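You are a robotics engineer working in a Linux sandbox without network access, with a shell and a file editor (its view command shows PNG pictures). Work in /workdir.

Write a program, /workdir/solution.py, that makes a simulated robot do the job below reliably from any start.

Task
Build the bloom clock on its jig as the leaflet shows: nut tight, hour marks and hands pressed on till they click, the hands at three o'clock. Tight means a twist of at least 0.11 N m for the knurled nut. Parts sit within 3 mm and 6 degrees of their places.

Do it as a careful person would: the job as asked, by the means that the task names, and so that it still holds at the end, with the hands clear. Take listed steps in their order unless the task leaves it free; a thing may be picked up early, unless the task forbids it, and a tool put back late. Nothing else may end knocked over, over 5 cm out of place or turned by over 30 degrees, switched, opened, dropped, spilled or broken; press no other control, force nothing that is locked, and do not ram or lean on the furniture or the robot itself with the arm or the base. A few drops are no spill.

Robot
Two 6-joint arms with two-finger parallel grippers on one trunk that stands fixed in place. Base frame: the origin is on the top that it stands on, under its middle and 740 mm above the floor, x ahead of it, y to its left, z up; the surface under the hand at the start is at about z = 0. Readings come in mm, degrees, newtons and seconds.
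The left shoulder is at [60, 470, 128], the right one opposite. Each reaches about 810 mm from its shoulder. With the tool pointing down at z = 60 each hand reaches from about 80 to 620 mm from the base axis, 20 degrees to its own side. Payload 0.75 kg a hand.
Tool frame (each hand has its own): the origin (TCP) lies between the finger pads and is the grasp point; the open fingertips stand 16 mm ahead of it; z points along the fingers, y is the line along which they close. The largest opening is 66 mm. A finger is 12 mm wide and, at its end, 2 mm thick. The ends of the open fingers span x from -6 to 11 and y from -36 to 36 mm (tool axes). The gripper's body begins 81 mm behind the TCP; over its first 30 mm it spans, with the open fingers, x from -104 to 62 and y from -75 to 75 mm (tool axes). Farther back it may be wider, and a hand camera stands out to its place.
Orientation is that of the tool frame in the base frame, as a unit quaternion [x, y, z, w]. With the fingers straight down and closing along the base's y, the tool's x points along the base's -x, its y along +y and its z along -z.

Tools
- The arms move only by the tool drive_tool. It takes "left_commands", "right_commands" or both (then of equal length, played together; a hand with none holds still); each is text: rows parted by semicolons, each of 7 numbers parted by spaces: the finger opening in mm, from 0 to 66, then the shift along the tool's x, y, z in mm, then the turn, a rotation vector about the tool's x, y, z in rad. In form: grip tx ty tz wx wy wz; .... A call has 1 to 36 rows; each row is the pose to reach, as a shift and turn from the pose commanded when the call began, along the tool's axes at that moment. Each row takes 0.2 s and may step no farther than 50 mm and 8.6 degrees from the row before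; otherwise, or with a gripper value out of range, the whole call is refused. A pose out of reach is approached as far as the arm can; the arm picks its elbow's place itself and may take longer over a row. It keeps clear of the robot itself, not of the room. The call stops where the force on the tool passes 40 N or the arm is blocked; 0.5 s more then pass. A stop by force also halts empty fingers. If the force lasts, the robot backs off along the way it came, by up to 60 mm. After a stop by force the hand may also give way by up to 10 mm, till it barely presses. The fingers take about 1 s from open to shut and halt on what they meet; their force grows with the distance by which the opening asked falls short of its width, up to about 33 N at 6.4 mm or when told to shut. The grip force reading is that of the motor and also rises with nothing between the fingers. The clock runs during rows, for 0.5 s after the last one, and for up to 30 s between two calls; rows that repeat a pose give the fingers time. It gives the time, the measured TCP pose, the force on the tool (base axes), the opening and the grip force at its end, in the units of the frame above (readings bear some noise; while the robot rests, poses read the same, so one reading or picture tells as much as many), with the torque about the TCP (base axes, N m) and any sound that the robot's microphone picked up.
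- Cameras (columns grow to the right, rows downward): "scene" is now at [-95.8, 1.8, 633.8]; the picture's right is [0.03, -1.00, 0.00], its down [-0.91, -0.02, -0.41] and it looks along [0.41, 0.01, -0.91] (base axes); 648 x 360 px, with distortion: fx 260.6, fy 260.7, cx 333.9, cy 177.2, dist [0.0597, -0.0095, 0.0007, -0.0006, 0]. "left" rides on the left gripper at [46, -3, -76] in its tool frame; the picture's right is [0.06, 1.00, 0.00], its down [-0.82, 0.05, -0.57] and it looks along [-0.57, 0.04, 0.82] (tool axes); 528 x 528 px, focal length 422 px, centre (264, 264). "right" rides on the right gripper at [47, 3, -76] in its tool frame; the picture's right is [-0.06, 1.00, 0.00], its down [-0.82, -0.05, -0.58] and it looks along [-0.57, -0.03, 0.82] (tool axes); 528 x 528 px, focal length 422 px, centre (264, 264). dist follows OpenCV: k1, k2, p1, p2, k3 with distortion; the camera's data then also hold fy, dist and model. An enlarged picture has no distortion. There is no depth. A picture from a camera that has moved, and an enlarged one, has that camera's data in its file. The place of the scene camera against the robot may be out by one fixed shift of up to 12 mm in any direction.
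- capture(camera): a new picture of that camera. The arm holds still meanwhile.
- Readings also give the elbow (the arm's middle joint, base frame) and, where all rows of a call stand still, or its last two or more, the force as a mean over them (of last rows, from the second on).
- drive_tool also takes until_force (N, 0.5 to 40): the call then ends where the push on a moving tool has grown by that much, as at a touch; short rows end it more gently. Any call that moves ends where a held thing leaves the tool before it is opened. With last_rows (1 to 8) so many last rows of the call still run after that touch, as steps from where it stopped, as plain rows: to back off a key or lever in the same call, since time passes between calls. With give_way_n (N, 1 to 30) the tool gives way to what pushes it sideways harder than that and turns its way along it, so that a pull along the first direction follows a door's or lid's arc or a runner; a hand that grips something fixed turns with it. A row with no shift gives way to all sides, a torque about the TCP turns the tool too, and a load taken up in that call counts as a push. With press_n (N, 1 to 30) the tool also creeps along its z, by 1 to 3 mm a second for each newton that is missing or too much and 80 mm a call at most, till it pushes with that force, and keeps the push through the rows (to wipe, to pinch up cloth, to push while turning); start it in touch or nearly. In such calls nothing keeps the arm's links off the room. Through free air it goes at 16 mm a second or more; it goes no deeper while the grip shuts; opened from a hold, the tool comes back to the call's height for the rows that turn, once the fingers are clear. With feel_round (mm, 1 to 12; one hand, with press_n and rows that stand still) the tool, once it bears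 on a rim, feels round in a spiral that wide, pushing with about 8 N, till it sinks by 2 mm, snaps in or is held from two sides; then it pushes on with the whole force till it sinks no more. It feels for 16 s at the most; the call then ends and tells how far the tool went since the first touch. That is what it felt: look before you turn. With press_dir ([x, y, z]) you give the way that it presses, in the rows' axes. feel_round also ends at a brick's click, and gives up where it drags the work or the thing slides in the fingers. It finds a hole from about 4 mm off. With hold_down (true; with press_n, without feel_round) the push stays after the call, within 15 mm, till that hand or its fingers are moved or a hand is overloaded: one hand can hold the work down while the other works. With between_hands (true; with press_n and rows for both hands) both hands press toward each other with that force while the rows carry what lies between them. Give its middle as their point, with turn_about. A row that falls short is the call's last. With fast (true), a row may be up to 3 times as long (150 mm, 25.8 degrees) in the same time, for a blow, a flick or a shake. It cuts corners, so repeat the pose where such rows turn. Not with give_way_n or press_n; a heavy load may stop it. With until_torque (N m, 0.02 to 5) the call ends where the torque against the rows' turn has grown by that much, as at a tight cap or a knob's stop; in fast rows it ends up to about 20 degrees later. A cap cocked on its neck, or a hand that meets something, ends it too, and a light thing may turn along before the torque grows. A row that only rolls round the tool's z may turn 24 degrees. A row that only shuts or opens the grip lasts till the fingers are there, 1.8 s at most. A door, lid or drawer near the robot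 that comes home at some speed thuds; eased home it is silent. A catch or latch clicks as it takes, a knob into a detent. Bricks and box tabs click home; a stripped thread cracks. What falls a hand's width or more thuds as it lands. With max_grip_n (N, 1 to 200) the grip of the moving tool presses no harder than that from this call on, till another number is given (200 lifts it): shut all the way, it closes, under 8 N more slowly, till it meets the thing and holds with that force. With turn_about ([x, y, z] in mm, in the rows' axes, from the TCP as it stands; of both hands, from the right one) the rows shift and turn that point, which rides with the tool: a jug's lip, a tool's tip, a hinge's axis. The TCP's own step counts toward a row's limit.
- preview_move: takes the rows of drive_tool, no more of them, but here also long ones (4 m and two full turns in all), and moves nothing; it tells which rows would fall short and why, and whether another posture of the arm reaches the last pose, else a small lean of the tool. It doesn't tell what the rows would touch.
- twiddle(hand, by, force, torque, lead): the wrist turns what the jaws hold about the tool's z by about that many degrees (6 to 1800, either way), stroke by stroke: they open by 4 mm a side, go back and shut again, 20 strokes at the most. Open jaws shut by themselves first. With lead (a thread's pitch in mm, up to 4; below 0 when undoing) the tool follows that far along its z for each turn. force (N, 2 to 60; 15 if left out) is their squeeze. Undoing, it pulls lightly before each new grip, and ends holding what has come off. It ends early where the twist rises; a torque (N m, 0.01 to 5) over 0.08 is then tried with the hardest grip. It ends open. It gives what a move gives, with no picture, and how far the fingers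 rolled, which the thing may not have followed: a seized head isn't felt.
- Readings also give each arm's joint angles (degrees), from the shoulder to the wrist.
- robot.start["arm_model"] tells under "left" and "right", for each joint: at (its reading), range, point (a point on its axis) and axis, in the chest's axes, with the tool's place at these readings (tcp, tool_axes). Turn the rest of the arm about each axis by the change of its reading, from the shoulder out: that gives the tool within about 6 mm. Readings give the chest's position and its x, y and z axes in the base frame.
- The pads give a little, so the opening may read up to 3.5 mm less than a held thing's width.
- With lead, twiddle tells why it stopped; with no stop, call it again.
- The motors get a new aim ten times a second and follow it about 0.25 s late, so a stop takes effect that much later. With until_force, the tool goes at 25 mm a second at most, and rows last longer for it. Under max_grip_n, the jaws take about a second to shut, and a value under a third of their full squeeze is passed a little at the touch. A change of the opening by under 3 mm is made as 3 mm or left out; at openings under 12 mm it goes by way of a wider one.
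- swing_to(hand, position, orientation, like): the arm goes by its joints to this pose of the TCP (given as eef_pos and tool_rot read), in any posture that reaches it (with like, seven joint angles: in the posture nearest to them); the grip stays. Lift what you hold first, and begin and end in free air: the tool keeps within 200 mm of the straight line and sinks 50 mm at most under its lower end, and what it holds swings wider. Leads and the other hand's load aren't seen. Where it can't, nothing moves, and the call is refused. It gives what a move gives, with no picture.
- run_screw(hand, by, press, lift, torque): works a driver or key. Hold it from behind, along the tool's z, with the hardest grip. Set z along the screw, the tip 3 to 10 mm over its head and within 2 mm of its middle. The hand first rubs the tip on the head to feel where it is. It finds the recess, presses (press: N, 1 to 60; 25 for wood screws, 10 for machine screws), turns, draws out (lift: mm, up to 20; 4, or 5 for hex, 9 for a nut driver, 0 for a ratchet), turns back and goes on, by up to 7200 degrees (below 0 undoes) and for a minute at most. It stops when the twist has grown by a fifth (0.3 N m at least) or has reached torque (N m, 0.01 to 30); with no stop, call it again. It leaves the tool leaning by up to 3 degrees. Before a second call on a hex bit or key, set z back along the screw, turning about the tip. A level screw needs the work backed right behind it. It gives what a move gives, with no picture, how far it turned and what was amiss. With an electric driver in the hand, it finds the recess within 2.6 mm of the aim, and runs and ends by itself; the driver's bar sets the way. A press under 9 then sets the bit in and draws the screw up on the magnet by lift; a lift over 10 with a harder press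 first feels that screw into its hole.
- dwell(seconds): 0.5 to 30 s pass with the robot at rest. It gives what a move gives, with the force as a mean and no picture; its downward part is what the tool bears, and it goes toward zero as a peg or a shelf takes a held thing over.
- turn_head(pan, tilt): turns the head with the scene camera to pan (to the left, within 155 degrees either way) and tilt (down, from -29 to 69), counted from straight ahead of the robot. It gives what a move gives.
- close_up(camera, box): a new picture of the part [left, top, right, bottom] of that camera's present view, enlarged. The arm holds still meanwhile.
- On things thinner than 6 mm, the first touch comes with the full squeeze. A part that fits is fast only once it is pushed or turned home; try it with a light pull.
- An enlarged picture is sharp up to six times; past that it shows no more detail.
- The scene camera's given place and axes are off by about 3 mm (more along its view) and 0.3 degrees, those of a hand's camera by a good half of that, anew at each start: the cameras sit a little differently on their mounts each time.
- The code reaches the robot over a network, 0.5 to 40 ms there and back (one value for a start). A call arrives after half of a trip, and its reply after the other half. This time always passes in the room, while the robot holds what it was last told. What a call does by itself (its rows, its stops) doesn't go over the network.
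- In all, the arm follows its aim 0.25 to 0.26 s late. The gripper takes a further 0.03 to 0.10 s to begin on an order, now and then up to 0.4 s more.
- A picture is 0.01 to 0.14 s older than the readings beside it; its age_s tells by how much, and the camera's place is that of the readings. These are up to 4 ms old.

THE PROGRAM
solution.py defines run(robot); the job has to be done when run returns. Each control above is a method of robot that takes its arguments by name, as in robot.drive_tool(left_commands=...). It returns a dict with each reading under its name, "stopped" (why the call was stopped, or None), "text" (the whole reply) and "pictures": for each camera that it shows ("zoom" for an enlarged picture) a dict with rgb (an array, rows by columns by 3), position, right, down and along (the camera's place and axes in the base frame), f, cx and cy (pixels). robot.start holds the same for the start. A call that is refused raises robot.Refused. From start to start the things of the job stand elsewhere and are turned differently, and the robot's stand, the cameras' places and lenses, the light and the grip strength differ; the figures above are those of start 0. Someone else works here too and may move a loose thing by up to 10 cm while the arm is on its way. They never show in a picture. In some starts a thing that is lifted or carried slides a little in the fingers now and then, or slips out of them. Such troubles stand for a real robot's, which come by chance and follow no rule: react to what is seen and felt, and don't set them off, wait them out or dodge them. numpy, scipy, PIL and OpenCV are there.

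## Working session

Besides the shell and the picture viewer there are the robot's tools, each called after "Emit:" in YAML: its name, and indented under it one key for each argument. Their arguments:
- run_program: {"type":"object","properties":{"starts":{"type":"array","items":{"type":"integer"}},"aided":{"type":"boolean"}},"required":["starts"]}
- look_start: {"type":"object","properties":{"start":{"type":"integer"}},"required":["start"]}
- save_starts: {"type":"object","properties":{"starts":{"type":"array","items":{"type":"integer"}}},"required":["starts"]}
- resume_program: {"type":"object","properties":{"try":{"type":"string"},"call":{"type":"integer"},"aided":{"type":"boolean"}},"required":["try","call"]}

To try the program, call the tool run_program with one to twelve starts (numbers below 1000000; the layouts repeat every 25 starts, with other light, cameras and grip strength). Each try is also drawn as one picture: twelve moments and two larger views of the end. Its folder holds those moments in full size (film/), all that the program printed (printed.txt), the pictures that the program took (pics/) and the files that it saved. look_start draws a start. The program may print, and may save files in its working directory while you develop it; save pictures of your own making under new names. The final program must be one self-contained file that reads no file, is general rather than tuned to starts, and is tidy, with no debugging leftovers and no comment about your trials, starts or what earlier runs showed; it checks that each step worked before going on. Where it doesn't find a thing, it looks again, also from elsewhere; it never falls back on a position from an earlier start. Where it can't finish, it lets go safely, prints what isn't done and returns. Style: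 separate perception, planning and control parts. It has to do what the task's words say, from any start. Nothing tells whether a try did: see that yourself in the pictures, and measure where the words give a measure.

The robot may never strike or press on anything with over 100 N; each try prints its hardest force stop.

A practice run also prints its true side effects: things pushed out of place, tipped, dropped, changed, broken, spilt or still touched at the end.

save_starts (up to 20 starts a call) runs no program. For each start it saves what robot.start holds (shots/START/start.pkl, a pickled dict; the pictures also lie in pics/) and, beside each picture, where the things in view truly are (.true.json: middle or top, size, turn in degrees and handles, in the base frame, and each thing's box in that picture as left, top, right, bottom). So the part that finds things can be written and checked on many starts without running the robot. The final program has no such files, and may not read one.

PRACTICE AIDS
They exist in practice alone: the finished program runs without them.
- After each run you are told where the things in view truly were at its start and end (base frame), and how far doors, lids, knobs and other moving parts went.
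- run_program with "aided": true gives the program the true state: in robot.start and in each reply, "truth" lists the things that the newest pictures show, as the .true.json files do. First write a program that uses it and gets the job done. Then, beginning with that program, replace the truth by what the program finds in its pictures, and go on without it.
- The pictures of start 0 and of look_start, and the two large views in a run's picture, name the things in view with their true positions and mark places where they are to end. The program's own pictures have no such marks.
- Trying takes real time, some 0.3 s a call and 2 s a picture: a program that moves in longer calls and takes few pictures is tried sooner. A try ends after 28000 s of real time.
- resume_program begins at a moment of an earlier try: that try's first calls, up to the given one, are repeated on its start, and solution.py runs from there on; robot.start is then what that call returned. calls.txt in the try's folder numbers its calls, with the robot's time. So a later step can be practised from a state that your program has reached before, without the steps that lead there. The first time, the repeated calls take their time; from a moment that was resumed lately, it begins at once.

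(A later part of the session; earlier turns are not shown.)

```bash
cd /workdir; cat src/a_head.py src/b_dims.py src/c_geometry.py src/d_view.py
```

```text
"""Builds the bloom clock on its jig.

Lengths are in mm, angles in degrees, forces in N. Poses are 4 x 4 matrices in the base frame.
The parts of this file: dimensions, geometry, perception, calibration, planning, control, the job.
"""
from collections import namedtuple
from functools import lru_cache
from itertools import product

import cv2
import numpy as np
from scipy.optimize import least_squares
from scipy.spatial.transform import Rotation

# ======================================================================================
# Dimensions of the robot and of the kit
# ======================================================================================

SHOULDER = {"left": np.array([60.0, 470.0, 128.0]), "right": np.array([60.0, -470.0, 128.0])}
JOINT_SENSE = {"left": np.array([-1, 1, 1, -1, 1, -1]), "right": np.ones(6)}
UPPER_ARM = np.array([59.55, 0.0, 300.0])
FOREARM = 300.0
WRIST_TO_TCP = 200.0
# The ranges in which the joints are used; the elbow and the wrist always stay bent.
JOINT_LOW = np.array([-120, -90, 56, -110, 20, -172])
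JOINT_HIGH = np.array([150, 66, 168, 110, 120, 172])
WIDE_OPEN = 66.0
CAMERA_PLACE = {"left": np.array([46.44, -2.77, -76.1]), "right": np.array([46.44, 2.77, -76.1])}
FINGERTIP_Z = 16.0
# Sections of a finger: height over its end, least and most x, inner and outer y beyond half the opening.
FINGER = np.array([[0, -1.6, 8.5, -0.2, 1.2], [70, -28, 27, 7, 30], [92, -20, 20, 7, 30]])
# The rest of a hand as boxes in its tool frame: rail, camera, bracket, wrist.
HAND_BOXES = [((-42, -78, -105), (30, 78, -74)), ((20, -14, -102), (62, 14, -74)),
              ((-106, -31, -148), (-30, 31, -92)), ((-45, -33, -235), (35, 33, -100))]
LINK_RADIUS = 40.0

# The part of the table on which the kit may lie.
BENCH_LOW, BENCH_HIGH = np.array([-10.0, -610.0]), np.array([680.0, 330.0])
LEAFLET_HALF_WIDTH, LEAFLET_HEIGHT, LEAFLET_LEAN = 215.0, 270.0, 33.0
BOARD_HALF, BOARD_TOP = (57.0, 92.5), 12.0
BOARD_POST = np.array([0.0, -76.0, 0.0])

# The jig's frame lies on the table under its middle, with x toward twelve o'clock.
JIG_RADIUS, JIG_TOP = 97.0, 12.0
JIG_SCREWS = np.array([[0, 62.4, 13.0], [0, -62.4, 13.0]])
POST_CIRCLE, POST_RADIUS, POST_TOP = 84.0, 5.0, 58.5
NEST_OUTER, NEST_INNER, NEST_FLOOR, NEST_TOP = 34.0, 28.8, 41.0, 48.5

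FACE_RADIUS = 90.0
FACE_THICKNESS = 6.0
FACE_REST_TOP = 45.0
# The face's frame lies in its painted side, with x toward twelve o'clock.
HOUR_HOLES = np.array([[74 * np.cos(hour * np.pi / 6), -74 * np.sin(hour * np.pi / 6), 0] for hour in range(12)])
RING_RADII = {"large mark": (4.4, 6.0), "small mark": (2.9, 4.5)}
HOUR_SIZE = ["small mark" if hour % 3 else "large mark" for hour in range(12)]

# How pink the painting is near the rim, every half hour from twelve on, as on the leaflet.
PINKNESS = np.array([0, 0, 1, 1, 1, 1, 1, 8, 3, 3, 7, 9, 7, 0, 1, 0, 2, 4, 6, 3, 0, 1, 0, 0])

# A part's frame lies in the middle of its foot, with z up its axis; a clock hand points along x.
Part = namedtuple("Part", "kind frame")
# The round pieces of each part, as (radius, height) of their edges from the foot up.
PIECES = {
    "small mark": [[(1.7, 0), (2.7, 1), (2.7, 5)], [(6.5, 5), (6.5, 12.8), (5.3, 14)]],
    "large mark": [[(3.2, 0), (4.2, 1), (4.2, 5)], [(9.5, 5), (9.5, 12.8), (8.3, 14)]],
    "washer": [[(13, 0), (13, 3)]],
    "nut": [[(11, 0), (11, 9)]],
    "hour hand": [[(7, 0), (7, 7.7), (6.7, 8)]],
    "minute hand": [[(7, 0), (7, 7.7), (6.7, 8)]],
    "movement": [[(4, 16), (4, 32.7), (3, 34.7)], [(2.5, 34.7), (2.5, 42.6), (1.9, 43.3)], [(1.5, 43.3), (1.5, 49.3), (0.9, 50)]],
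}
BORE = {"washer": 4.45, "nut": 4.4, "hour hand": 2.75, "minute hand": 1.7}
BLADE_LENGTH = {"hour hand": 47.0, "minute hand": 66.0}
CASE_HALF, CASE_TOP = 28.0, 16.0
MARK_PIN = 5.0
WASHER_REST = 21.0



# ======================================================================================
# Geometry and arm kinematics
# ======================================================================================

UP = np.array([0.0, 0.0, 1.0])
TOOL_DOWN = np.diag([-1.0, 1.0, -1.0])


class Trouble(Exception):
    """A step did not work out."""


def rot_x(degrees):
    c, s = np.cos(np.radians(degrees)), np.sin(np.radians(degrees))
    return np.array([[1, 0, 0], [0, c, -s], [0, s, c]])


def rot_y(degrees):
    c, s = np.cos(np.radians(degrees)), np.sin(np.radians(degrees))
    return np.array([[c, 0, s], [0, 1, 0], [-s, 0, c]])


def rot_z(degrees):
    c, s = np.cos(np.radians(degrees)), np.sin(np.radians(degrees))
    return np.array([[c, -s, 0], [s, c, 0], [0, 0, 1]])


def pose(position=(0, 0, 0), rotation=None):
    matrix = np.eye(4)
    matrix[:3, 3] = position
    if rotation is not None:
        matrix[:3, :3] = rotation
    return matrix


def inverse(frame):
    return pose(-frame[:3, 3] @ frame[:3, :3], frame[:3, :3].T)


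def apply(frame, points):
    return np.asarray(points, float) @ frame[:3, :3].T + frame[:3, 3]


def shifted(frame, shift):
    return pose(frame[:3, 3] + shift, frame[:3, :3])


def nudge(vector):
    """The pose given by three shifts and a rotation vector in degrees."""
    return pose(vector[:3], cv2.Rodrigues(np.radians(np.asarray(vector[3:], float)))[0])


def turn_vector(rotation):
    return np.degrees(Rotation.from_matrix(rotation).as_rotvec())


def unit(vector):
    return vector / np.maximum(np.linalg.norm(vector, axis=-1, keepdims=True), 1e-9)


def wrap(degrees, period=360.0):
    return (degrees + period / 2) % period - period / 2


def heading(vector):
    return np.degrees(np.arctan2(vector[1], vector[0]))


def angle_between(a, b):
    return np.degrees(np.arccos(np.clip(unit(np.asarray(a, float)) @ unit(np.asarray(b, float)), -1, 1)))


def swing_onto(a, b):
    """The least rotation that takes direction a to direction b."""
    return nudge(np.r_[0, 0, 0, unit(np.cross(a, b)) * angle_between(a, b)])[:3, :3]


def flat_distance(a, b):
    return float(np.hypot(a[0] - b[0], a[1] - b[1]))


def circle(radius, height=0.0, count=48):
    angles = np.arange(count) * 2 * np.pi / count
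    return np.c_[radius * np.cos(angles), radius * np.sin(angles), np.full(count, height)]


def box_corners(low, high):
    return np.array(list(product(*zip(low, high))), float)


def blend(start, end, share):
    """The pose that lies this share of the straight way from start to end."""
    turn = turn_vector(start[:3, :3].T @ end[:3, :3])
    return shifted(start @ nudge(np.r_[0, 0, 0, turn * share]), (end[:3, 3] - start[:3, 3]) * share)


def arm_chain(side, joints):
    """Elbow, wrist and tool pose for six joint angles."""
    waist = rot_z(joints[0])
    elbow = SHOULDER[side] + waist @ rot_y(joints[1]) @ UPPER_ARM
    forearm = waist @ rot_y(joints[1] + joints[2])
    wrist = elbow + FOREARM * forearm[:, 2]
    tool = forearm @ rot_z(joints[3]) @ rot_y(joints[4]) @ rot_z(joints[5])
    return elbow, wrist, pose(wrist + WRIST_TO_TCP * tool[:, 2], tool)


def tool_pose(side, joints):
    return arm_chain(side, joints)[2]


def joints_for(side, tool):
    """The joint angles, elbow up and wrist bent down, that reach a tool pose; None if it is too far away."""
    wrist = tool[:3, 3] - WRIST_TO_TCP * tool[:3, 2] - SHOULDER[side]
    upper, span = np.linalg.norm(UPPER_ARM), np.linalg.norm(wrist)
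    if not abs(upper - FOREARM) < span < upper + FOREARM:
        return None
    crank = np.degrees(np.arctan2(UPPER_ARM[0], UPPER_ARM[2]))
    at_shoulder = np.degrees(np.arccos((upper ** 2 + span ** 2 - FOREARM ** 2) / (2 * upper * span)))
    at_elbow = np.degrees(np.arccos((upper ** 2 + FOREARM ** 2 - span ** 2) / (2 * upper * FOREARM)))
    arm = [heading(wrist), angle_between(wrist, UP) - at_shoulder - crank, 180 - at_elbow + crank]
    hand = (rot_z(arm[0]) @ rot_y(arm[1] + arm[2])).T @ tool[:3, :3]
    return np.array(arm + [heading(hand[:, 2]), angle_between(hand[:, 2], UP), heading([-hand[2, 0], hand[2, 1]])])


def joint_axes(side, joints):
    """A point on each joint's axis, and each axis."""
    elbow, wrist, tool = arm_chain(side, joints)
    across = rot_z(joints[0])[:, 1]
    forearm = rot_z(joints[0]) @ rot_y(joints[1] + joints[2]) @ rot_z(joints[3])
    points = np.array([SHOULDER[side], SHOULDER[side], elbow, wrist, wrist, wrist])
    return points, np.array([UP, across, across, forearm[:, 2], forearm[:, 1], tool[:3, 2]])


def joint_torques(side, joints, point, force):
    """What a force at a point of the hand does to each joint, in N m."""
    points, axes = joint_axes(side, joints)
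    return (np.cross(point - points, force) * axes).sum(1) / 1000


def levers(side, joints):
    """How far, in metres, the weight of the forearm and hand lies from each joint, as that joint feels it."""
    elbow, wrist, tool = arm_chain(side, joints)
    at_hand = joint_torques(side, joints, wrist + 100 * tool[:3, 2], -UP)
    return at_hand + joint_torques(side, joints, (elbow + wrist) / 2, -UP) * [0, 1, 1, 0, 0, 0]


def tool_turn(yaw, pitch=0.0):
    """Fingers down, the camera looking toward a heading; a pitch over 0 raises the camera's side."""
    return rot_z(yaw) @ TOOL_DOWN @ rot_y(pitch)

# ======================================================================================
# Perception: pictures
# ======================================================================================

def stated_frame(picture):
    """The camera pose that comes with a picture."""
    axes = np.c_[picture["right"], picture["down"], picture["along"]]
    return pose(picture["position"], Rotation.from_matrix(axes).as_matrix())


class View:
    """A picture together with the pose of its camera."""

    def __init__(self, picture, frame):
        self.rgb = np.asarray(picture["rgb"], np.float32)
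        self.size = np.array(self.rgb.shape[1::-1])
        self.focal = np.array([picture["f"], picture.get("fy", picture["f"])], float)
        self.centre = np.array([picture["cx"], picture["cy"]], float)
        self.lens = picture.get("dist")
        self.stated = stated_frame(picture)
        self.frame = frame
        self.covers = []

    @property
    def eye(self):
        return self.frame[:3, 3]

    def depth(self, points):
        return (np.asarray(points, float) - self.eye) @ self.frame[:3, 2]

    def scale(self, point):
        """Pixels per mm at a point."""
        return self.focal[0] / max(self.depth(point), 1.0)

    def project(self, points):
        local = (np.asarray(points, float) - self.eye) @ self.frame[:3, :3]
        flat = local[..., :2] / np.maximum(local[..., 2:], 1.0)
        if self.lens is not None:
            square = np.minimum((flat ** 2).sum(-1, keepdims=True), 4.0)
            flat = flat * (1 + self.lens[0] * square + self.lens[1] * square ** 2)
        return flat * self.focal + self.centre

    def shows(self, pixels, margin=0.0):
        return np.all((pixels > margin) & (pixels < self.size - margin), axis=-1)

    def hidden(self, points):
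        """Which points lie behind or next to the outline of a finger or of another thing known to be in the way."""
        pixels, result = self.project(points), np.zeros(len(points), bool)
        for corners in self.covers:
            hull = cv2.convexHull(self.project(corners).astype(np.float32))[:, 0]
            sides = np.roll(hull, -1, 0) - hull
            result |= np.all(((pixels[:, None] - hull) * sides[:, ::-1] * [-1, 1]).sum(2) > 0, axis=1)
        return result

    def ray(self, pixels):
        flat = (np.asarray(pixels, float) - self.centre) / self.focal
        return unit(np.concatenate([flat, np.ones_like(flat[..., :1])], -1)) @ self.frame[:3, :3].T

    def on_plane(self, pixels, height):
        ray = self.ray(pixels)
        return self.eye + ray * (height - self.eye[2]) / ray[..., 2:]

    def sample(self, image, pixels, border=cv2.BORDER_REPLICATE):
        """Values of an image at a two-dimensional array of pixels."""
        pixels = np.clip(pixels - 0.5, -1e4, 1e4).astype(np.float32)
        return cv2.remap(image, pixels[..., 0], pixels[..., 1], cv2.INTER_LINEAR, borderMode=border)

    def flatten(self, image, frame, half, per_mm):
        """An image as it lies in the xy plane of a frame: rows along x, columns along y."""
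        steps = np.arange(-round(half * per_mm), round(half * per_mm) + 1) / per_mm
        x, y = np.meshgrid(steps, steps, indexing="ij")
        shrink = self.scale(frame[:3, 3]) / per_mm
        if shrink > 1.5:
            image = cv2.GaussianBlur(image, (0, 0), 0.4 * shrink)
        return self.sample(image, self.project(apply(frame, np.stack([x, y, 0 * x], -1))), cv2.BORDER_CONSTANT)

    def channel(self, red, green, blue):
        return self.rgb @ np.array([red, green, blue], np.float32)


def finger_covers(opening, margin=0.5):
    """The corners of both fingers in the tool frame, a little enlarged."""
    corners = np.concatenate([box_corners((least - margin, inner - margin, FINGERTIP_Z - height + margin),
                                          (most + margin, outer + margin, FINGERTIP_Z - height + margin))
                              for height, least, most, inner, outer in FINGER[:2]]) + [0, opening / 2, 0]
    return [corners, corners * [1, -1, 1]]


def peak(scores):
    """Where an array is highest, counted from its middle to a part of a cell, and how high."""
    row, column = np.unravel_index(np.argmax(scores), scores.shape)
    place = np.array([row, column], float)
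    for axis, line, index in ((0, scores[:, column], row), (1, scores[row], column)):
        if 0 < index < len(line) - 1:
            before, at, after = line[index - 1:index + 2]
            place[axis] += 0.5 * (before - after) / min(before - 2 * at + after, -1e-9)
    return place - (np.array(scores.shape) - 1) / 2, float(scores[row, column])


def brightness(view):
    return view.channel(0.33, 0.34, 0.33)


def goldness(view):
    return view.channel(0, 1, -1.55)


def redness(view):
    return view.channel(1, -1.6, 0)


def tealness(view):
    return view.channel(-1.3, 0.7, 0.3)


def yellow_share(view):
    """Near 0 on the table, about 0.5 on wood and over 0.7 on gold."""
    return 1 - (view.rgb[..., 2] + 2) / (view.rgb[..., 0] + 2)


def table_colour(rgb):
    """The colour of what is grey in a picture that is mostly table."""
    pixels = np.asarray(rgb, np.float32)[::4, ::4].reshape(-1, 3)
    pixels = pixels[pixels.min(1) > 0.6 * np.percentile(pixels[pixels > 0], 70)]
    return np.median(pixels[pixels.min(1) > 0.72 * pixels.max(1)], 0)


def ring_kernel(inner, outer, surround, per_mm):
    """Responds to a ring that is brighter than the band round it."""
    steps = np.arange(-int((outer + surround + 1) * per_mm), int((outer + surround + 1) * per_mm) + 1) / per_mm
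    radius = np.hypot(*np.meshgrid(steps, steps))

    def band(low, high):
        weight = np.clip((radius - low) * per_mm + 0.5, 0, 1) * np.clip((high - radius) * per_mm + 0.5, 0, 1)
        return weight / weight.sum()

    return (band(inner, outer) - band(outer, outer + surround)).astype(np.float32)


def box_kernel(half, surround, turn, per_mm, front_only=False):
    """Responds to a turned rectangle that is brighter than the band round it, or than that before and beside it."""
    reach = int((np.hypot(*half) + 1.5 * surround) * per_mm)
    x, y = np.meshgrid(*[np.arange(-reach, reach + 1) / per_mm] * 2, indexing="ij")
    along, across, _ = np.moveaxis(np.stack([x, y, 0 * x], -1) @ rot_z(turn), -1, 0)
    outside = np.maximum(np.abs(along) - half[0], np.abs(across) - half[1])
    inner, outer = (np.clip((edge - outside) * per_mm + 0.5, 0, 1) for edge in (0, surround))
    band = (outer - inner) * ((along < half[0]) | (not front_only))
    return (inner / inner.sum() - band / band.sum()).astype(np.float32)


def overhead(views, low, high, per_mm):
    """Joins pictures from one place into one that looks straight down on the table, whose grey is made 100."""
    eye, size = views[0].eye, ((np.asarray(high) - low) * per_mm).astype(int)
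    picture = {"position": eye, "right": [0, -1, 0], "down": [-1, 0, 0], "along": -UP, "f": per_mm * eye[2],
               "cx": (high[1] - eye[1]) * per_mm, "cy": (high[0] - eye[0]) * per_mm, "rgb": np.zeros((*size, 3))}
    joined = View(picture, stated_frame(picture))

    def to_pixels(view):
        lens = [[view.focal[0], 0, view.centre[0] - 0.5], [0, view.focal[1], view.centre[1] - 0.5], [0, 0, 1]]
        return lens @ view.frame[:3, :3].T

    for view in views:
        warp, shape = to_pixels(joined) @ np.linalg.inv(to_pixels(view)), tuple(size[::-1].tolist())
        inside = cv2.warpPerspective(np.pad(np.ones(view.size[::-1] - 8, np.uint8), 4), warp, shape, flags=cv2.INTER_NEAREST)
        joined.rgb[inside > 0] = cv2.warpPerspective(view.rgb, warp, shape)[inside > 0]
    joined.rgb *= 100 / table_colour(joined.rgb)
    return joined
```

```bash
cd /workdir; cat src/d_zedges.py src/e_face.py src/f_survey.py src/j_calibration.py
```

```text
# ======================================================================================
# Perception: fitting outlines to edges
# ======================================================================================

def polygon_edges(corners, step, closed=True, trim=0.0):
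    """Points along a polygon's sides, each with the side's direction (n x 2 x 3)."""
    corners, edges = np.asarray(corners, float), []
    for start, end in zip(corners, np.roll(corners, -1, 0)[:None if closed else -1]):
        length = np.linalg.norm(end - start) - 2 * trim
        count, way = max(1, int(round(length / step))), unit(end - start)
        edges += [(start + way * (trim + length * (index + 0.5) / count), way) for index in range(count)]
    return np.array(edges)


def circle_edges(radius, height, count=48):
    return np.stack([circle(radius, height, count), circle(1.0, 0.0, count) @ rot_z(-90)], 1)


def silhouette_edges(view, frame, corners, step):
    """The edges that bound a convex body in a picture, counterclockwise as it is seen."""
    pixels = view.project(apply(frame, corners)).astype(np.float32)
    return polygon_edges(corners[cv2.convexHull(pixels, clockwise=True, returnPoints=False).ravel()], step)


def measure_edges(view, image, frame, edges, reach):
    """Looks across each edge for the sharpest step: gives its pixel, the edge's normal and the step's height.

    In a one-channel image only steps count that are brighter on the edge's left.
    """
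    points = apply(frame, edges[:, 0])
    pixels = view.project(points)
    along = unit(view.project(points + 0.01 * edges[:, 1] @ frame[:3, :3].T) - pixels)
    normals = np.c_[-along[:, 1], along[:, 0]]
    span = max(reach * view.scale(points.mean(0)), 2.5)
    steps = np.arange(-14, 15) * span / 12
    lines = pixels[:, None] + steps[:, None] * normals[:, None]
    profiles = np.mean([view.sample(image, lines + aside * along[:, None]) for aside in (-2, -1, 0, 1, 2)], 0)
    falls = profiles[:, :-3] - profiles[:, 3:] + profiles[:, 1:-2] - profiles[:, 2:-1]
    falls = np.linalg.norm(falls, axis=2) if falls.ndim == 3 else falls
    middles = (steps[:-3] + steps[3:]) / 2
    best = 1 + np.argmax((falls * (1 - 0.4 * (middles / span) ** 2))[:, 1:-1], axis=1)
    before, at, after = (falls[np.arange(len(best)), best + side] for side in (-1, 0, 1))
    fine = np.clip(0.5 * (before - after) / np.minimum(before - 2 * at + after, -1e-9), -1, 1)
    found = pixels + (middles[best] + fine * span / 12)[:, None] * normals
    return found, normals, np.where(view.shows(pixels, 3) & ~view.hidden(points), at, -1.0)


def fit_outline(views, outline, frame, spreads, reaches):
    """Moves a thing's frame till its outline lies on the edges in the pictures.

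    outline(view, frame) lists (image, edges, least step); spreads tell how far each shift and turn, along
    the thing's own axes, may be off. Gives the frame and the share of the outline in sight that was met.
    """
    free, spreads = np.flatnonzero(spreads), np.asarray(spreads, float)
    start, change = frame, np.zeros(6)
    for reach in reaches:
        seen, in_sight = [], 0
        for view in views:
            for image, edges, least in outline(view, frame):
                found, normals, heights = measure_edges(view, image, frame, edges, reach)
                clear = heights > least
                in_sight += (heights > -1).sum()
                seen.append((view, edges[clear, 0], found[clear], normals[clear] / view.scale(frame[:3, 3])))
        if sum(len(points) for _, points, _, _ in seen) < 8:
            return frame, 0.0
        scatter = max(reach / 6, 0.35 / min(view.scale(frame[:3, 3]) for view in views))

        def misses(values):
            change[free] = values
            moved = start @ nudge(change)
            across = np.concatenate([((view.project(apply(moved, points)) - found) * normals).sum(1)
                                     for view, points, found, normals in seen]) / scatter
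            return np.r_[np.sign(across) * np.sqrt(np.log1p(across ** 2)), values / spreads[free]]

        fit = least_squares(misses, change[free], method="lm", max_nfev=12 * (len(free) + 1))
        change[free] = fit.x
        frame = start @ nudge(change)
    return frame, float((np.abs(fit.fun[:-len(free)]) < 1.35).sum() / max(in_sight, 1))

# ======================================================================================
# Perception: the painted face
# ======================================================================================

def ring_image(view):
    return view.channel(0, 1.25, -1)


def search_face(view, guess, reach, variants):
    """Tries variants of a guessed pose, each shifted within reach; gives that at which most hour rings show."""
    per_mm, margin = 1.5, int(reach * 1.5)
    flat = view.flatten(ring_image(view), guess, reach + 100, per_mm)
    answers = {}
    for size, radii in RING_RADII.items():
        answer = np.clip(cv2.filter2D(flat, -1, ring_kernel(*radii, 1.3, per_mm)), -5, 20)
        answers[size] = cv2.GaussianBlur(cv2.dilate(answer, np.ones((3, 3))), (0, 0), 1.0)
    eye, best = apply(inverse(guess), view.eye), (-np.inf,)
    for variant in variants:
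        rays = apply(inverse(guess) @ variant, HOUR_HOLES) - eye
        cells = np.round(per_mm * np.clip(eye - rays * eye[2] / rays[:, 2:], -99, 99)[:, :2]).astype(int) + len(flat) // 2
        total = sum(answers[size][row - margin:row + margin + 1, column - margin:column + margin + 1]
                    for size, (row, column) in zip(HOUR_SIZE, cells))
        place, score = peak(total)
        if score > best[0]:
            best = (score, shifted(variant, guess[:3, :2] @ place / per_mm))
    return best[1]


def face_variants(view, guess, turns, tilts=(0,), scales=(1,)):
    """A guessed pose turned about its axis, tilted toward the camera, and moved along the line of sight."""
    sight = guess[:3, 3] - view.eye
    across = unit(np.cross(sight, UP))
    return [pose(view.eye + scale * sight, nudge(np.r_[0, 0, 0, tilt * across])[:3, :3] @ guess[:3, :3] @ rot_z(turn))
            for turn in turns for tilt in tilts for scale in scales]


def find_rings(view, face, hours, reach):
    """Pixels and strengths of the hour rings, each within reach of where the face's pose puts it."""
    image, pixels, strengths = ring_image(view), [], []
    per_mm = 4.0
    if view.scale(face[:3, 3]) > 1.5 * per_mm:
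        per_mm = view.scale(face[:3, 3]) / 1.4
    for hour in hours:
        kernel = ring_kernel(*RING_RADII[HOUR_SIZE[hour]], 1.3, per_mm)
        hole = face @ pose(HOUR_HOLES[hour])
        patch = view.flatten(image, hole, len(kernel) // 2 / per_mm + reach, per_mm)
        place, strength = peak(cv2.matchTemplate(patch, kernel, cv2.TM_CCORR))
        pixels.append(view.project(apply(hole, [*place / per_mm, 0])))
        strengths.append(strength if view.shows(pixels[-1], 7 * view.scale(hole[:3, 3])) else 0.0)
    return np.array(pixels), np.array(strengths)


def fit_face(view, face, least=6, reaches=(5, 2, 1)):
    """The face's pose from its hour rings, given a guess within a few mm; None if too few show."""
    hours = np.arange(12)
    for reach in reaches:
        pixels, strengths = find_rings(view, face, hours, reach)
        clear = strengths > max(10.0, 0.55 * np.sort(strengths)[-4])
        if clear.sum() < least:
            return None
        scale = view.scale(face[:3, 3])

        def misses(change):
            return (view.project(apply(face @ nudge(change), HOUR_HOLES[clear])) - pixels[clear]).ravel() / scale

        fit = least_squares(misses, np.zeros(6), loss="cauchy", f_scale=0.08 * reach ** 1.5)
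        face = face @ nudge(fit.x)
    return face if (np.hypot(*fit.fun.reshape(-1, 2).T) < 0.3).sum() >= least else None


def face_upright(view, face):
    """Turns the face's frame by quarters till its x points to twelve, by the pink in the painting."""
    angles = -3.0 * (np.arange(120) - 2)
    points = np.array([[rot_z(angle)[:, 0] * radius for angle in angles] for radius in (62, 65, 83, 86)])
    pink = view.sample(view.channel(1, 0, -1), view.project(apply(face, points))).mean(0).reshape(24, 5).mean(1)
    likeness = [np.corrcoef(np.roll(pink, -6 * quarter), PINKNESS)[0, 1] for quarter in range(4)]
    return face @ pose(rotation=rot_z(-90 * int(np.argmax(likeness)))) if max(likeness) > 0.5 else None


def spot_face(view, around, reach):
    """The middle of the face's ring of purple paint, to about a centimetre."""
    middle, per_mm = pose(around), 0.5
    red, green, blue = np.moveaxis(view.flatten(view.rgb, middle, reach + FACE_RADIUS, per_mm), -1, 0)
    paint = ((red > 1.3 * green + 3) & (blue > 1.15 * green + 2)).astype(np.float32)
    place, score = peak(cv2.filter2D(paint, -1, ring_kernel(55, FACE_RADIUS, 15, per_mm)))
    return apply(middle, [*place / per_mm, 0]) if score > 0.2 else None



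# ======================================================================================
# Perception: finding things roughly, in an overhead picture in which the table's grey is 100
# ======================================================================================

BENCH_MIDDLE, BENCH_REACH = (BENCH_LOW + BENCH_HIGH) / 2, (BENCH_HIGH - BENCH_LOW).max() / 2


def best_match(view, image, height, kernels, per_mm, middle=BENCH_MIDDLE, reach=BENCH_REACH):
    """The level frame at which one of these kernels, listed by their turn, fits an image best, and how well."""
    rim = max(len(kernel) for kernel in kernels.values()) // 2
    flat = view.flatten(image.astype(np.float32), pose([*middle[:2], height]), reach + rim / per_mm, per_mm)
    matches = {turn: peak(cv2.matchTemplate(flat, kernel, cv2.TM_CCORR)) for turn, kernel in kernels.items()}
    turn = max(matches, key=lambda turn: matches[turn][1])
    return pose([*middle[:2] + matches[turn][0] / per_mm, 0], rot_z(turn)), matches[turn][1]


def patches(view, mask, least, most):
    """The pixels of each patch in a mask whose area on the table lies between these, in square mm."""
    count, labels, stats, _ = cv2.connectedComponentsWithStats(mask.astype(np.uint8))
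    for label in range(1, count):
        left, top, width, height, size = stats[label]
        if least < size / view.scale(view.on_plane([left, top], 0)) ** 2 < most:
            yield np.argwhere(labels[top:top + height, left:left + width] == label)[:, ::-1] + [left + 0.5, top + 0.5]


def values_at(image, pixels):
    return image[pixels[:, 1].astype(int), pixels[:, 0].astype(int)]


def tidied(mask, gaps, specks=1):
    """A mask with its narrow gaps filled and its narrow specks taken away; both widths are in pixels."""
    closed = cv2.morphologyEx(mask.astype(np.uint8), cv2.MORPH_CLOSE, cv2.getStructuringElement(cv2.MORPH_ELLIPSE, (gaps, gaps)))
    return cv2.morphologyEx(closed, cv2.MORPH_OPEN, cv2.getStructuringElement(cv2.MORPH_ELLIPSE, (specks, specks)))


def wood_mask(view):
    return (yellow_share(view) > 0.25) & (view.rgb[..., 1] > 0.6 * view.rgb[..., 0])


def gold_mask(view):
    red, green, _ = np.moveaxis(view.rgb, -1, 0)
    share = yellow_share(view)
    return ((share > 0.61) | (share > 0.3) & (red > 190)) & (green > 0.5 * red)


def find_leaflet(view):
    """The frame in the middle of the leaflet's foot, with x pointing behind it, by its white margin."""
    kernels = {turn: box_kernel((5, LEAFLET_HALF_WIDTH), 12, turn, 0.4, front_only=True) for turn in range(-24, 25)}
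    frame, score = best_match(view, np.clip(view.rgb.min(2) - 95, 0, 30), 0, kernels, 0.4)
    return frame @ pose([-10, 0, 0]) if score > 8 else None


def find_jig(view):
    """The jig's frame, by its round base and its two screws."""
    wood = wood_mask(view)
    frame, score = best_match(view, wood, JIG_TOP, {0: ring_kernel(0, JIG_RADIUS, 12, 0.5)}, 0.5)
    matches = [best_match(view, ~wood, screw[2], {0: ring_kernel(0, 4, 4, 2)}, 2, screw, 18) for screw in apply(frame, JIG_SCREWS)]
    left, right = (screw[:3, 3] for screw, _ in matches)
    if min(score, *(strength for _, strength in matches)) < 0.4 or abs(flat_distance(left, right) - 2 * JIG_SCREWS[0, 1]) > 6:
        return None
    return pose((left + right) / 2, rot_z(heading(left - right) - 90))


def find_board(view, jig):
    """The frame of the board on which some of the parts are laid out."""
    wood = (yellow_share(view) > 0.25).astype(np.float32)
    cv2.fillConvexPoly(wood, view.project(apply(jig, circle(JIG_RADIUS + 3, JIG_TOP))).astype(np.int32), 0)
    kernels = {turn: box_kernel(np.add(BOARD_HALF, 3), 10, turn, 0.3) for turn in range(-42, 43, 3)}
    frame, score = best_match(view, wood, BOARD_TOP / 2, kernels, 0.3)
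    if score < 0.55:
        return None
    corners = box_corners((-BOARD_HALF[0], -BOARD_HALF[1], 0), (*BOARD_HALF, BOARD_TOP))
    image = 100 * yellow_share(view).clip(0, 0.42)
    return fit_outline([view], lambda view, frame: [(image, silhouette_edges(view, frame, corners, 6), 10)],
                       frame, (5, 5, 0, 0, 0, 3), (8, 4, 2))[0]


def find_movement(view, bench):
    """Gold with a dark square case round it."""
    dark = (brightness(view) < 62) & (view.rgb.min(2) > 0.65 * view.rgb.max(2))
    gold = tidied(gold_mask(view), 5)
    kernels = {turn: box_kernel((CASE_HALF + 2, CASE_HALF + 2), 10, turn, 0.5) for turn in range(-45, 45, 5)}
    cases = []
    for pixels in patches(view, gold, 25, 400):
        foot = bench.foot_under(view, pixels.mean(0), 25)
        if view.flatten(dark.astype(np.float32), pose(foot + CASE_TOP * UP), 20, 0.5).mean() > 0.55:
            cases.append((*best_match(view, dark | gold, foot[2] + CASE_TOP / 2, kernels, 0.5, foot, 14), foot[2]))
    return [Part("movement", shifted(frame, height * UP)) for frame, score, height in cases if score > 0.4][:1]


def find_marks(view, bench):
    """Gold patches, the largest first, each taken to stand upright."""
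    sized = []
    for pixels in patches(view, tidied(gold_mask(view), 5, 7), 75, 900):
        foot = bench.foot_under(view, pixels.mean(0), 9)
        if bench.on_board(foot, 8):
            foot = view.on_plane(pixels.mean(0), BOARD_TOP - MARK_PIN + 9) - 9 * UP
        slant = flat_distance(foot, view.eye) / view.eye[2]
        sized.append((len(pixels) / view.scale(foot) ** 2 / (195 + 130 * slant), foot))
    return [Part("large mark" if size > 1 else "small mark", pose(foot)) for size, foot in sorted(sized, key=lambda item: -item[0])]


def find_washer(view, bench):
    washers = []
    for pixels in patches(view, (redness(view) > 20) & (yellow_share(view) > 0.62), 250, 900):
        foot = view.on_plane(pixels.mean(0), WASHER_REST + 1.5) - 1.5 * UP
        if bench.board is None or flat_distance(foot, apply(bench.board, BOARD_POST)) > 12:
            foot = bench.foot_under(view, pixels.mean(0), 1.5)
        washers.append(Part("washer", pose(foot)))
    return washers


def find_hands(view, bench):
    """Teal patches: the hub is where one is thickest, the tip lies farthest from it."""
    mask, hands = (tealness(view) > 22) & (view.rgb[..., 0] < 0.5 * view.rgb[..., 1]), []
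    thickness = cv2.distanceTransform(tidied(mask, 13), cv2.DIST_L2, 5)
    for pixels in patches(view, mask, 220, 1100):
        depth = values_at(thickness, pixels)
        hub = bench.foot_under(view, pixels[depth > 0.8 * depth.max()].mean(0), 4)
        reaches = view.on_plane(pixels, hub[2] + 1) - hub
        tip = reaches[np.argmax(np.linalg.norm(reaches, axis=1))]
        kind = min(BLADE_LENGTH, key=lambda kind: abs(BLADE_LENGTH[kind] - 2 - np.linalg.norm(tip)))
        hands.append(Part(kind, pose(hub, rot_z(heading(tip)))))
    return hands


def find_nut(view, bench):
    """Dark bores with an even grey ring round them, the clearest first."""
    per_mm, light = view.scale(np.zeros(3)), brightness(view)
    grey = (view.rgb.min(2) > 0.75 * view.rgb.max(2)) & (light > 62)
    ring, bore = (np.maximum(ring_kernel(*radii, 1, per_mm), 0) for radii in ((5.5, 9.5), (0, 3.4)))
    shade = cv2.filter2D(light, -1, bore) / (cv2.filter2D(light, -1, ring) + 1)
    likely = (shade < 0.5) & (cv2.filter2D(grey.astype(np.float32), -1, ring) > 0.9)
    spots = sorted(patches(view, likely, 0, 60), key=lambda pixels: values_at(shade, pixels).min())
    return [Part("nut", pose(bench.foot_under(view, pixels.mean(0), 9))) for pixels in spots]


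def find_parts(view, bench):
    """All that looks like a part of the kit and lies where one can."""
    cases = find_movement(view, bench)
    others = [part for find in (find_marks, find_washer, find_hands, find_nut) for part in find(view, bench)
              if not any(flat_distance(part.frame[:3, 3], case.frame[:3, 3]) < 1.2 * CASE_HALF for case in cases)]
    return [part for part in cases + others if bench.may_lie_at(part.frame[:3, 3])]


# ======================================================================================
# Calibration: where the joints and the cameras truly are
# ======================================================================================

Sighting = namedtuple("Sighting", "camera stated seen place")


class Calibration:
    """Joint offsets and camera errors, fitted to sightings of the face and of the fingertips."""

    # Degrees by which a joint gives unread, for each metre of its lever.
    FLEX = np.array([0, 0, 0, 0, 0, 0.0])

    def __init__(self, mount_turns):
        self.offsets = {side: np.zeros(6) for side in SHOULDER}
        self.errors = {camera: np.zeros(6) for camera in (*SHOULDER, "scene")}
        self.stated_mounts = {side: pose(CAMERA_PLACE[side], mount_turns[side]) for side in SHOULDER}
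        self.fingertips = []
        self.faces = []
        self.sightings = []

    def misreading(self, side, joints):
        """True joint angles less read ones."""
        return self.offsets[side] + self.FLEX * levers(side, joints)

    def mount(self, side):
        """The true pose of a hand's camera in its tool frame."""
        return self.stated_mounts[side] @ nudge(self.errors[side])

    def add_face(self, face):
        """Starts a new place at which the face lies still."""
        self.faces.append(face)

    def add_sighting(self, camera, stated, seen):
        """The face's pose as a camera sees it; `stated` is the scene camera's stated pose, or an arm's read joints."""
        if camera != "scene":
            stated = stated + self.FLEX * levers(camera, stated + self.offsets[camera])
        self.sightings.append(Sighting(camera, stated, seen, len(self.faces) - 1))

    def add_fingertips(self, side, points, seen):
        """Points of the fingers in the tool frame, and where that hand's camera sees them in its own frame."""
        self.fingertips.append((side, points, seen))

    def solve(self):
        """Fits everything anew; gives each sighting's miss in units of its expected scatter."""
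        sides, cameras = list(self.offsets), list(self.errors)
        spreads = np.r_[np.full(12, 2.5), np.tile([1.6, 1.6, 3.0, 0.25, 0.25, 0.25], 2), 8, 8, 8, 0.3, 0.3, 0.3]

        def unpack(values):
            blocks = values.reshape(-1, 6)
            faces = [face @ nudge(change) for face, change in zip(self.faces, blocks[5:])]
            return dict(zip(sides, blocks[:2])), dict(zip(cameras, blocks[2:5])), faces

        def misses(values):
            offsets, errors, faces = unpack(values)
            fixes = {camera: self.stated_mounts.get(camera, np.eye(4)) @ nudge(error) for camera, error in errors.items()}
            result = []
            for camera, stated, seen, place in self.sightings:
                carrier = stated if camera == "scene" else tool_pose(camera, stated + offsets[camera])
                expected = inverse(carrier @ fixes[camera]) @ faces[place]
                turn = np.degrees(cv2.Rodrigues(expected[:3, :3] @ seen[:3, :3].T)[0].ravel())
                result += [(expected[:3, 3] - seen[:3, 3]) / (0.1 + 0.0006 * seen[2, 3]), turn / 0.08]
            result += [(apply(fixes[side], seen) - points).ravel() / 0.3 for side, points, seen in self.fingertips]
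            result += [face[:2, 2] / 0.002 for face in faces]
            result.append([(faces[0][2, 3] - FACE_REST_TOP - FACE_THICKNESS) / 0.2])
            return np.concatenate(result + [values[:30] / spreads])

        start = np.concatenate([*self.offsets.values(), *self.errors.values(), np.zeros(6 * len(self.faces))])
        fit = least_squares(misses, start, method="lm", max_nfev=5 * (len(start) + 1))
        self.offsets, self.errors, self.faces = unpack(fit.x)
        return np.sqrt((fit.fun[:6 * len(self.sightings)].reshape(-1, 6) ** 2).mean(1))
```

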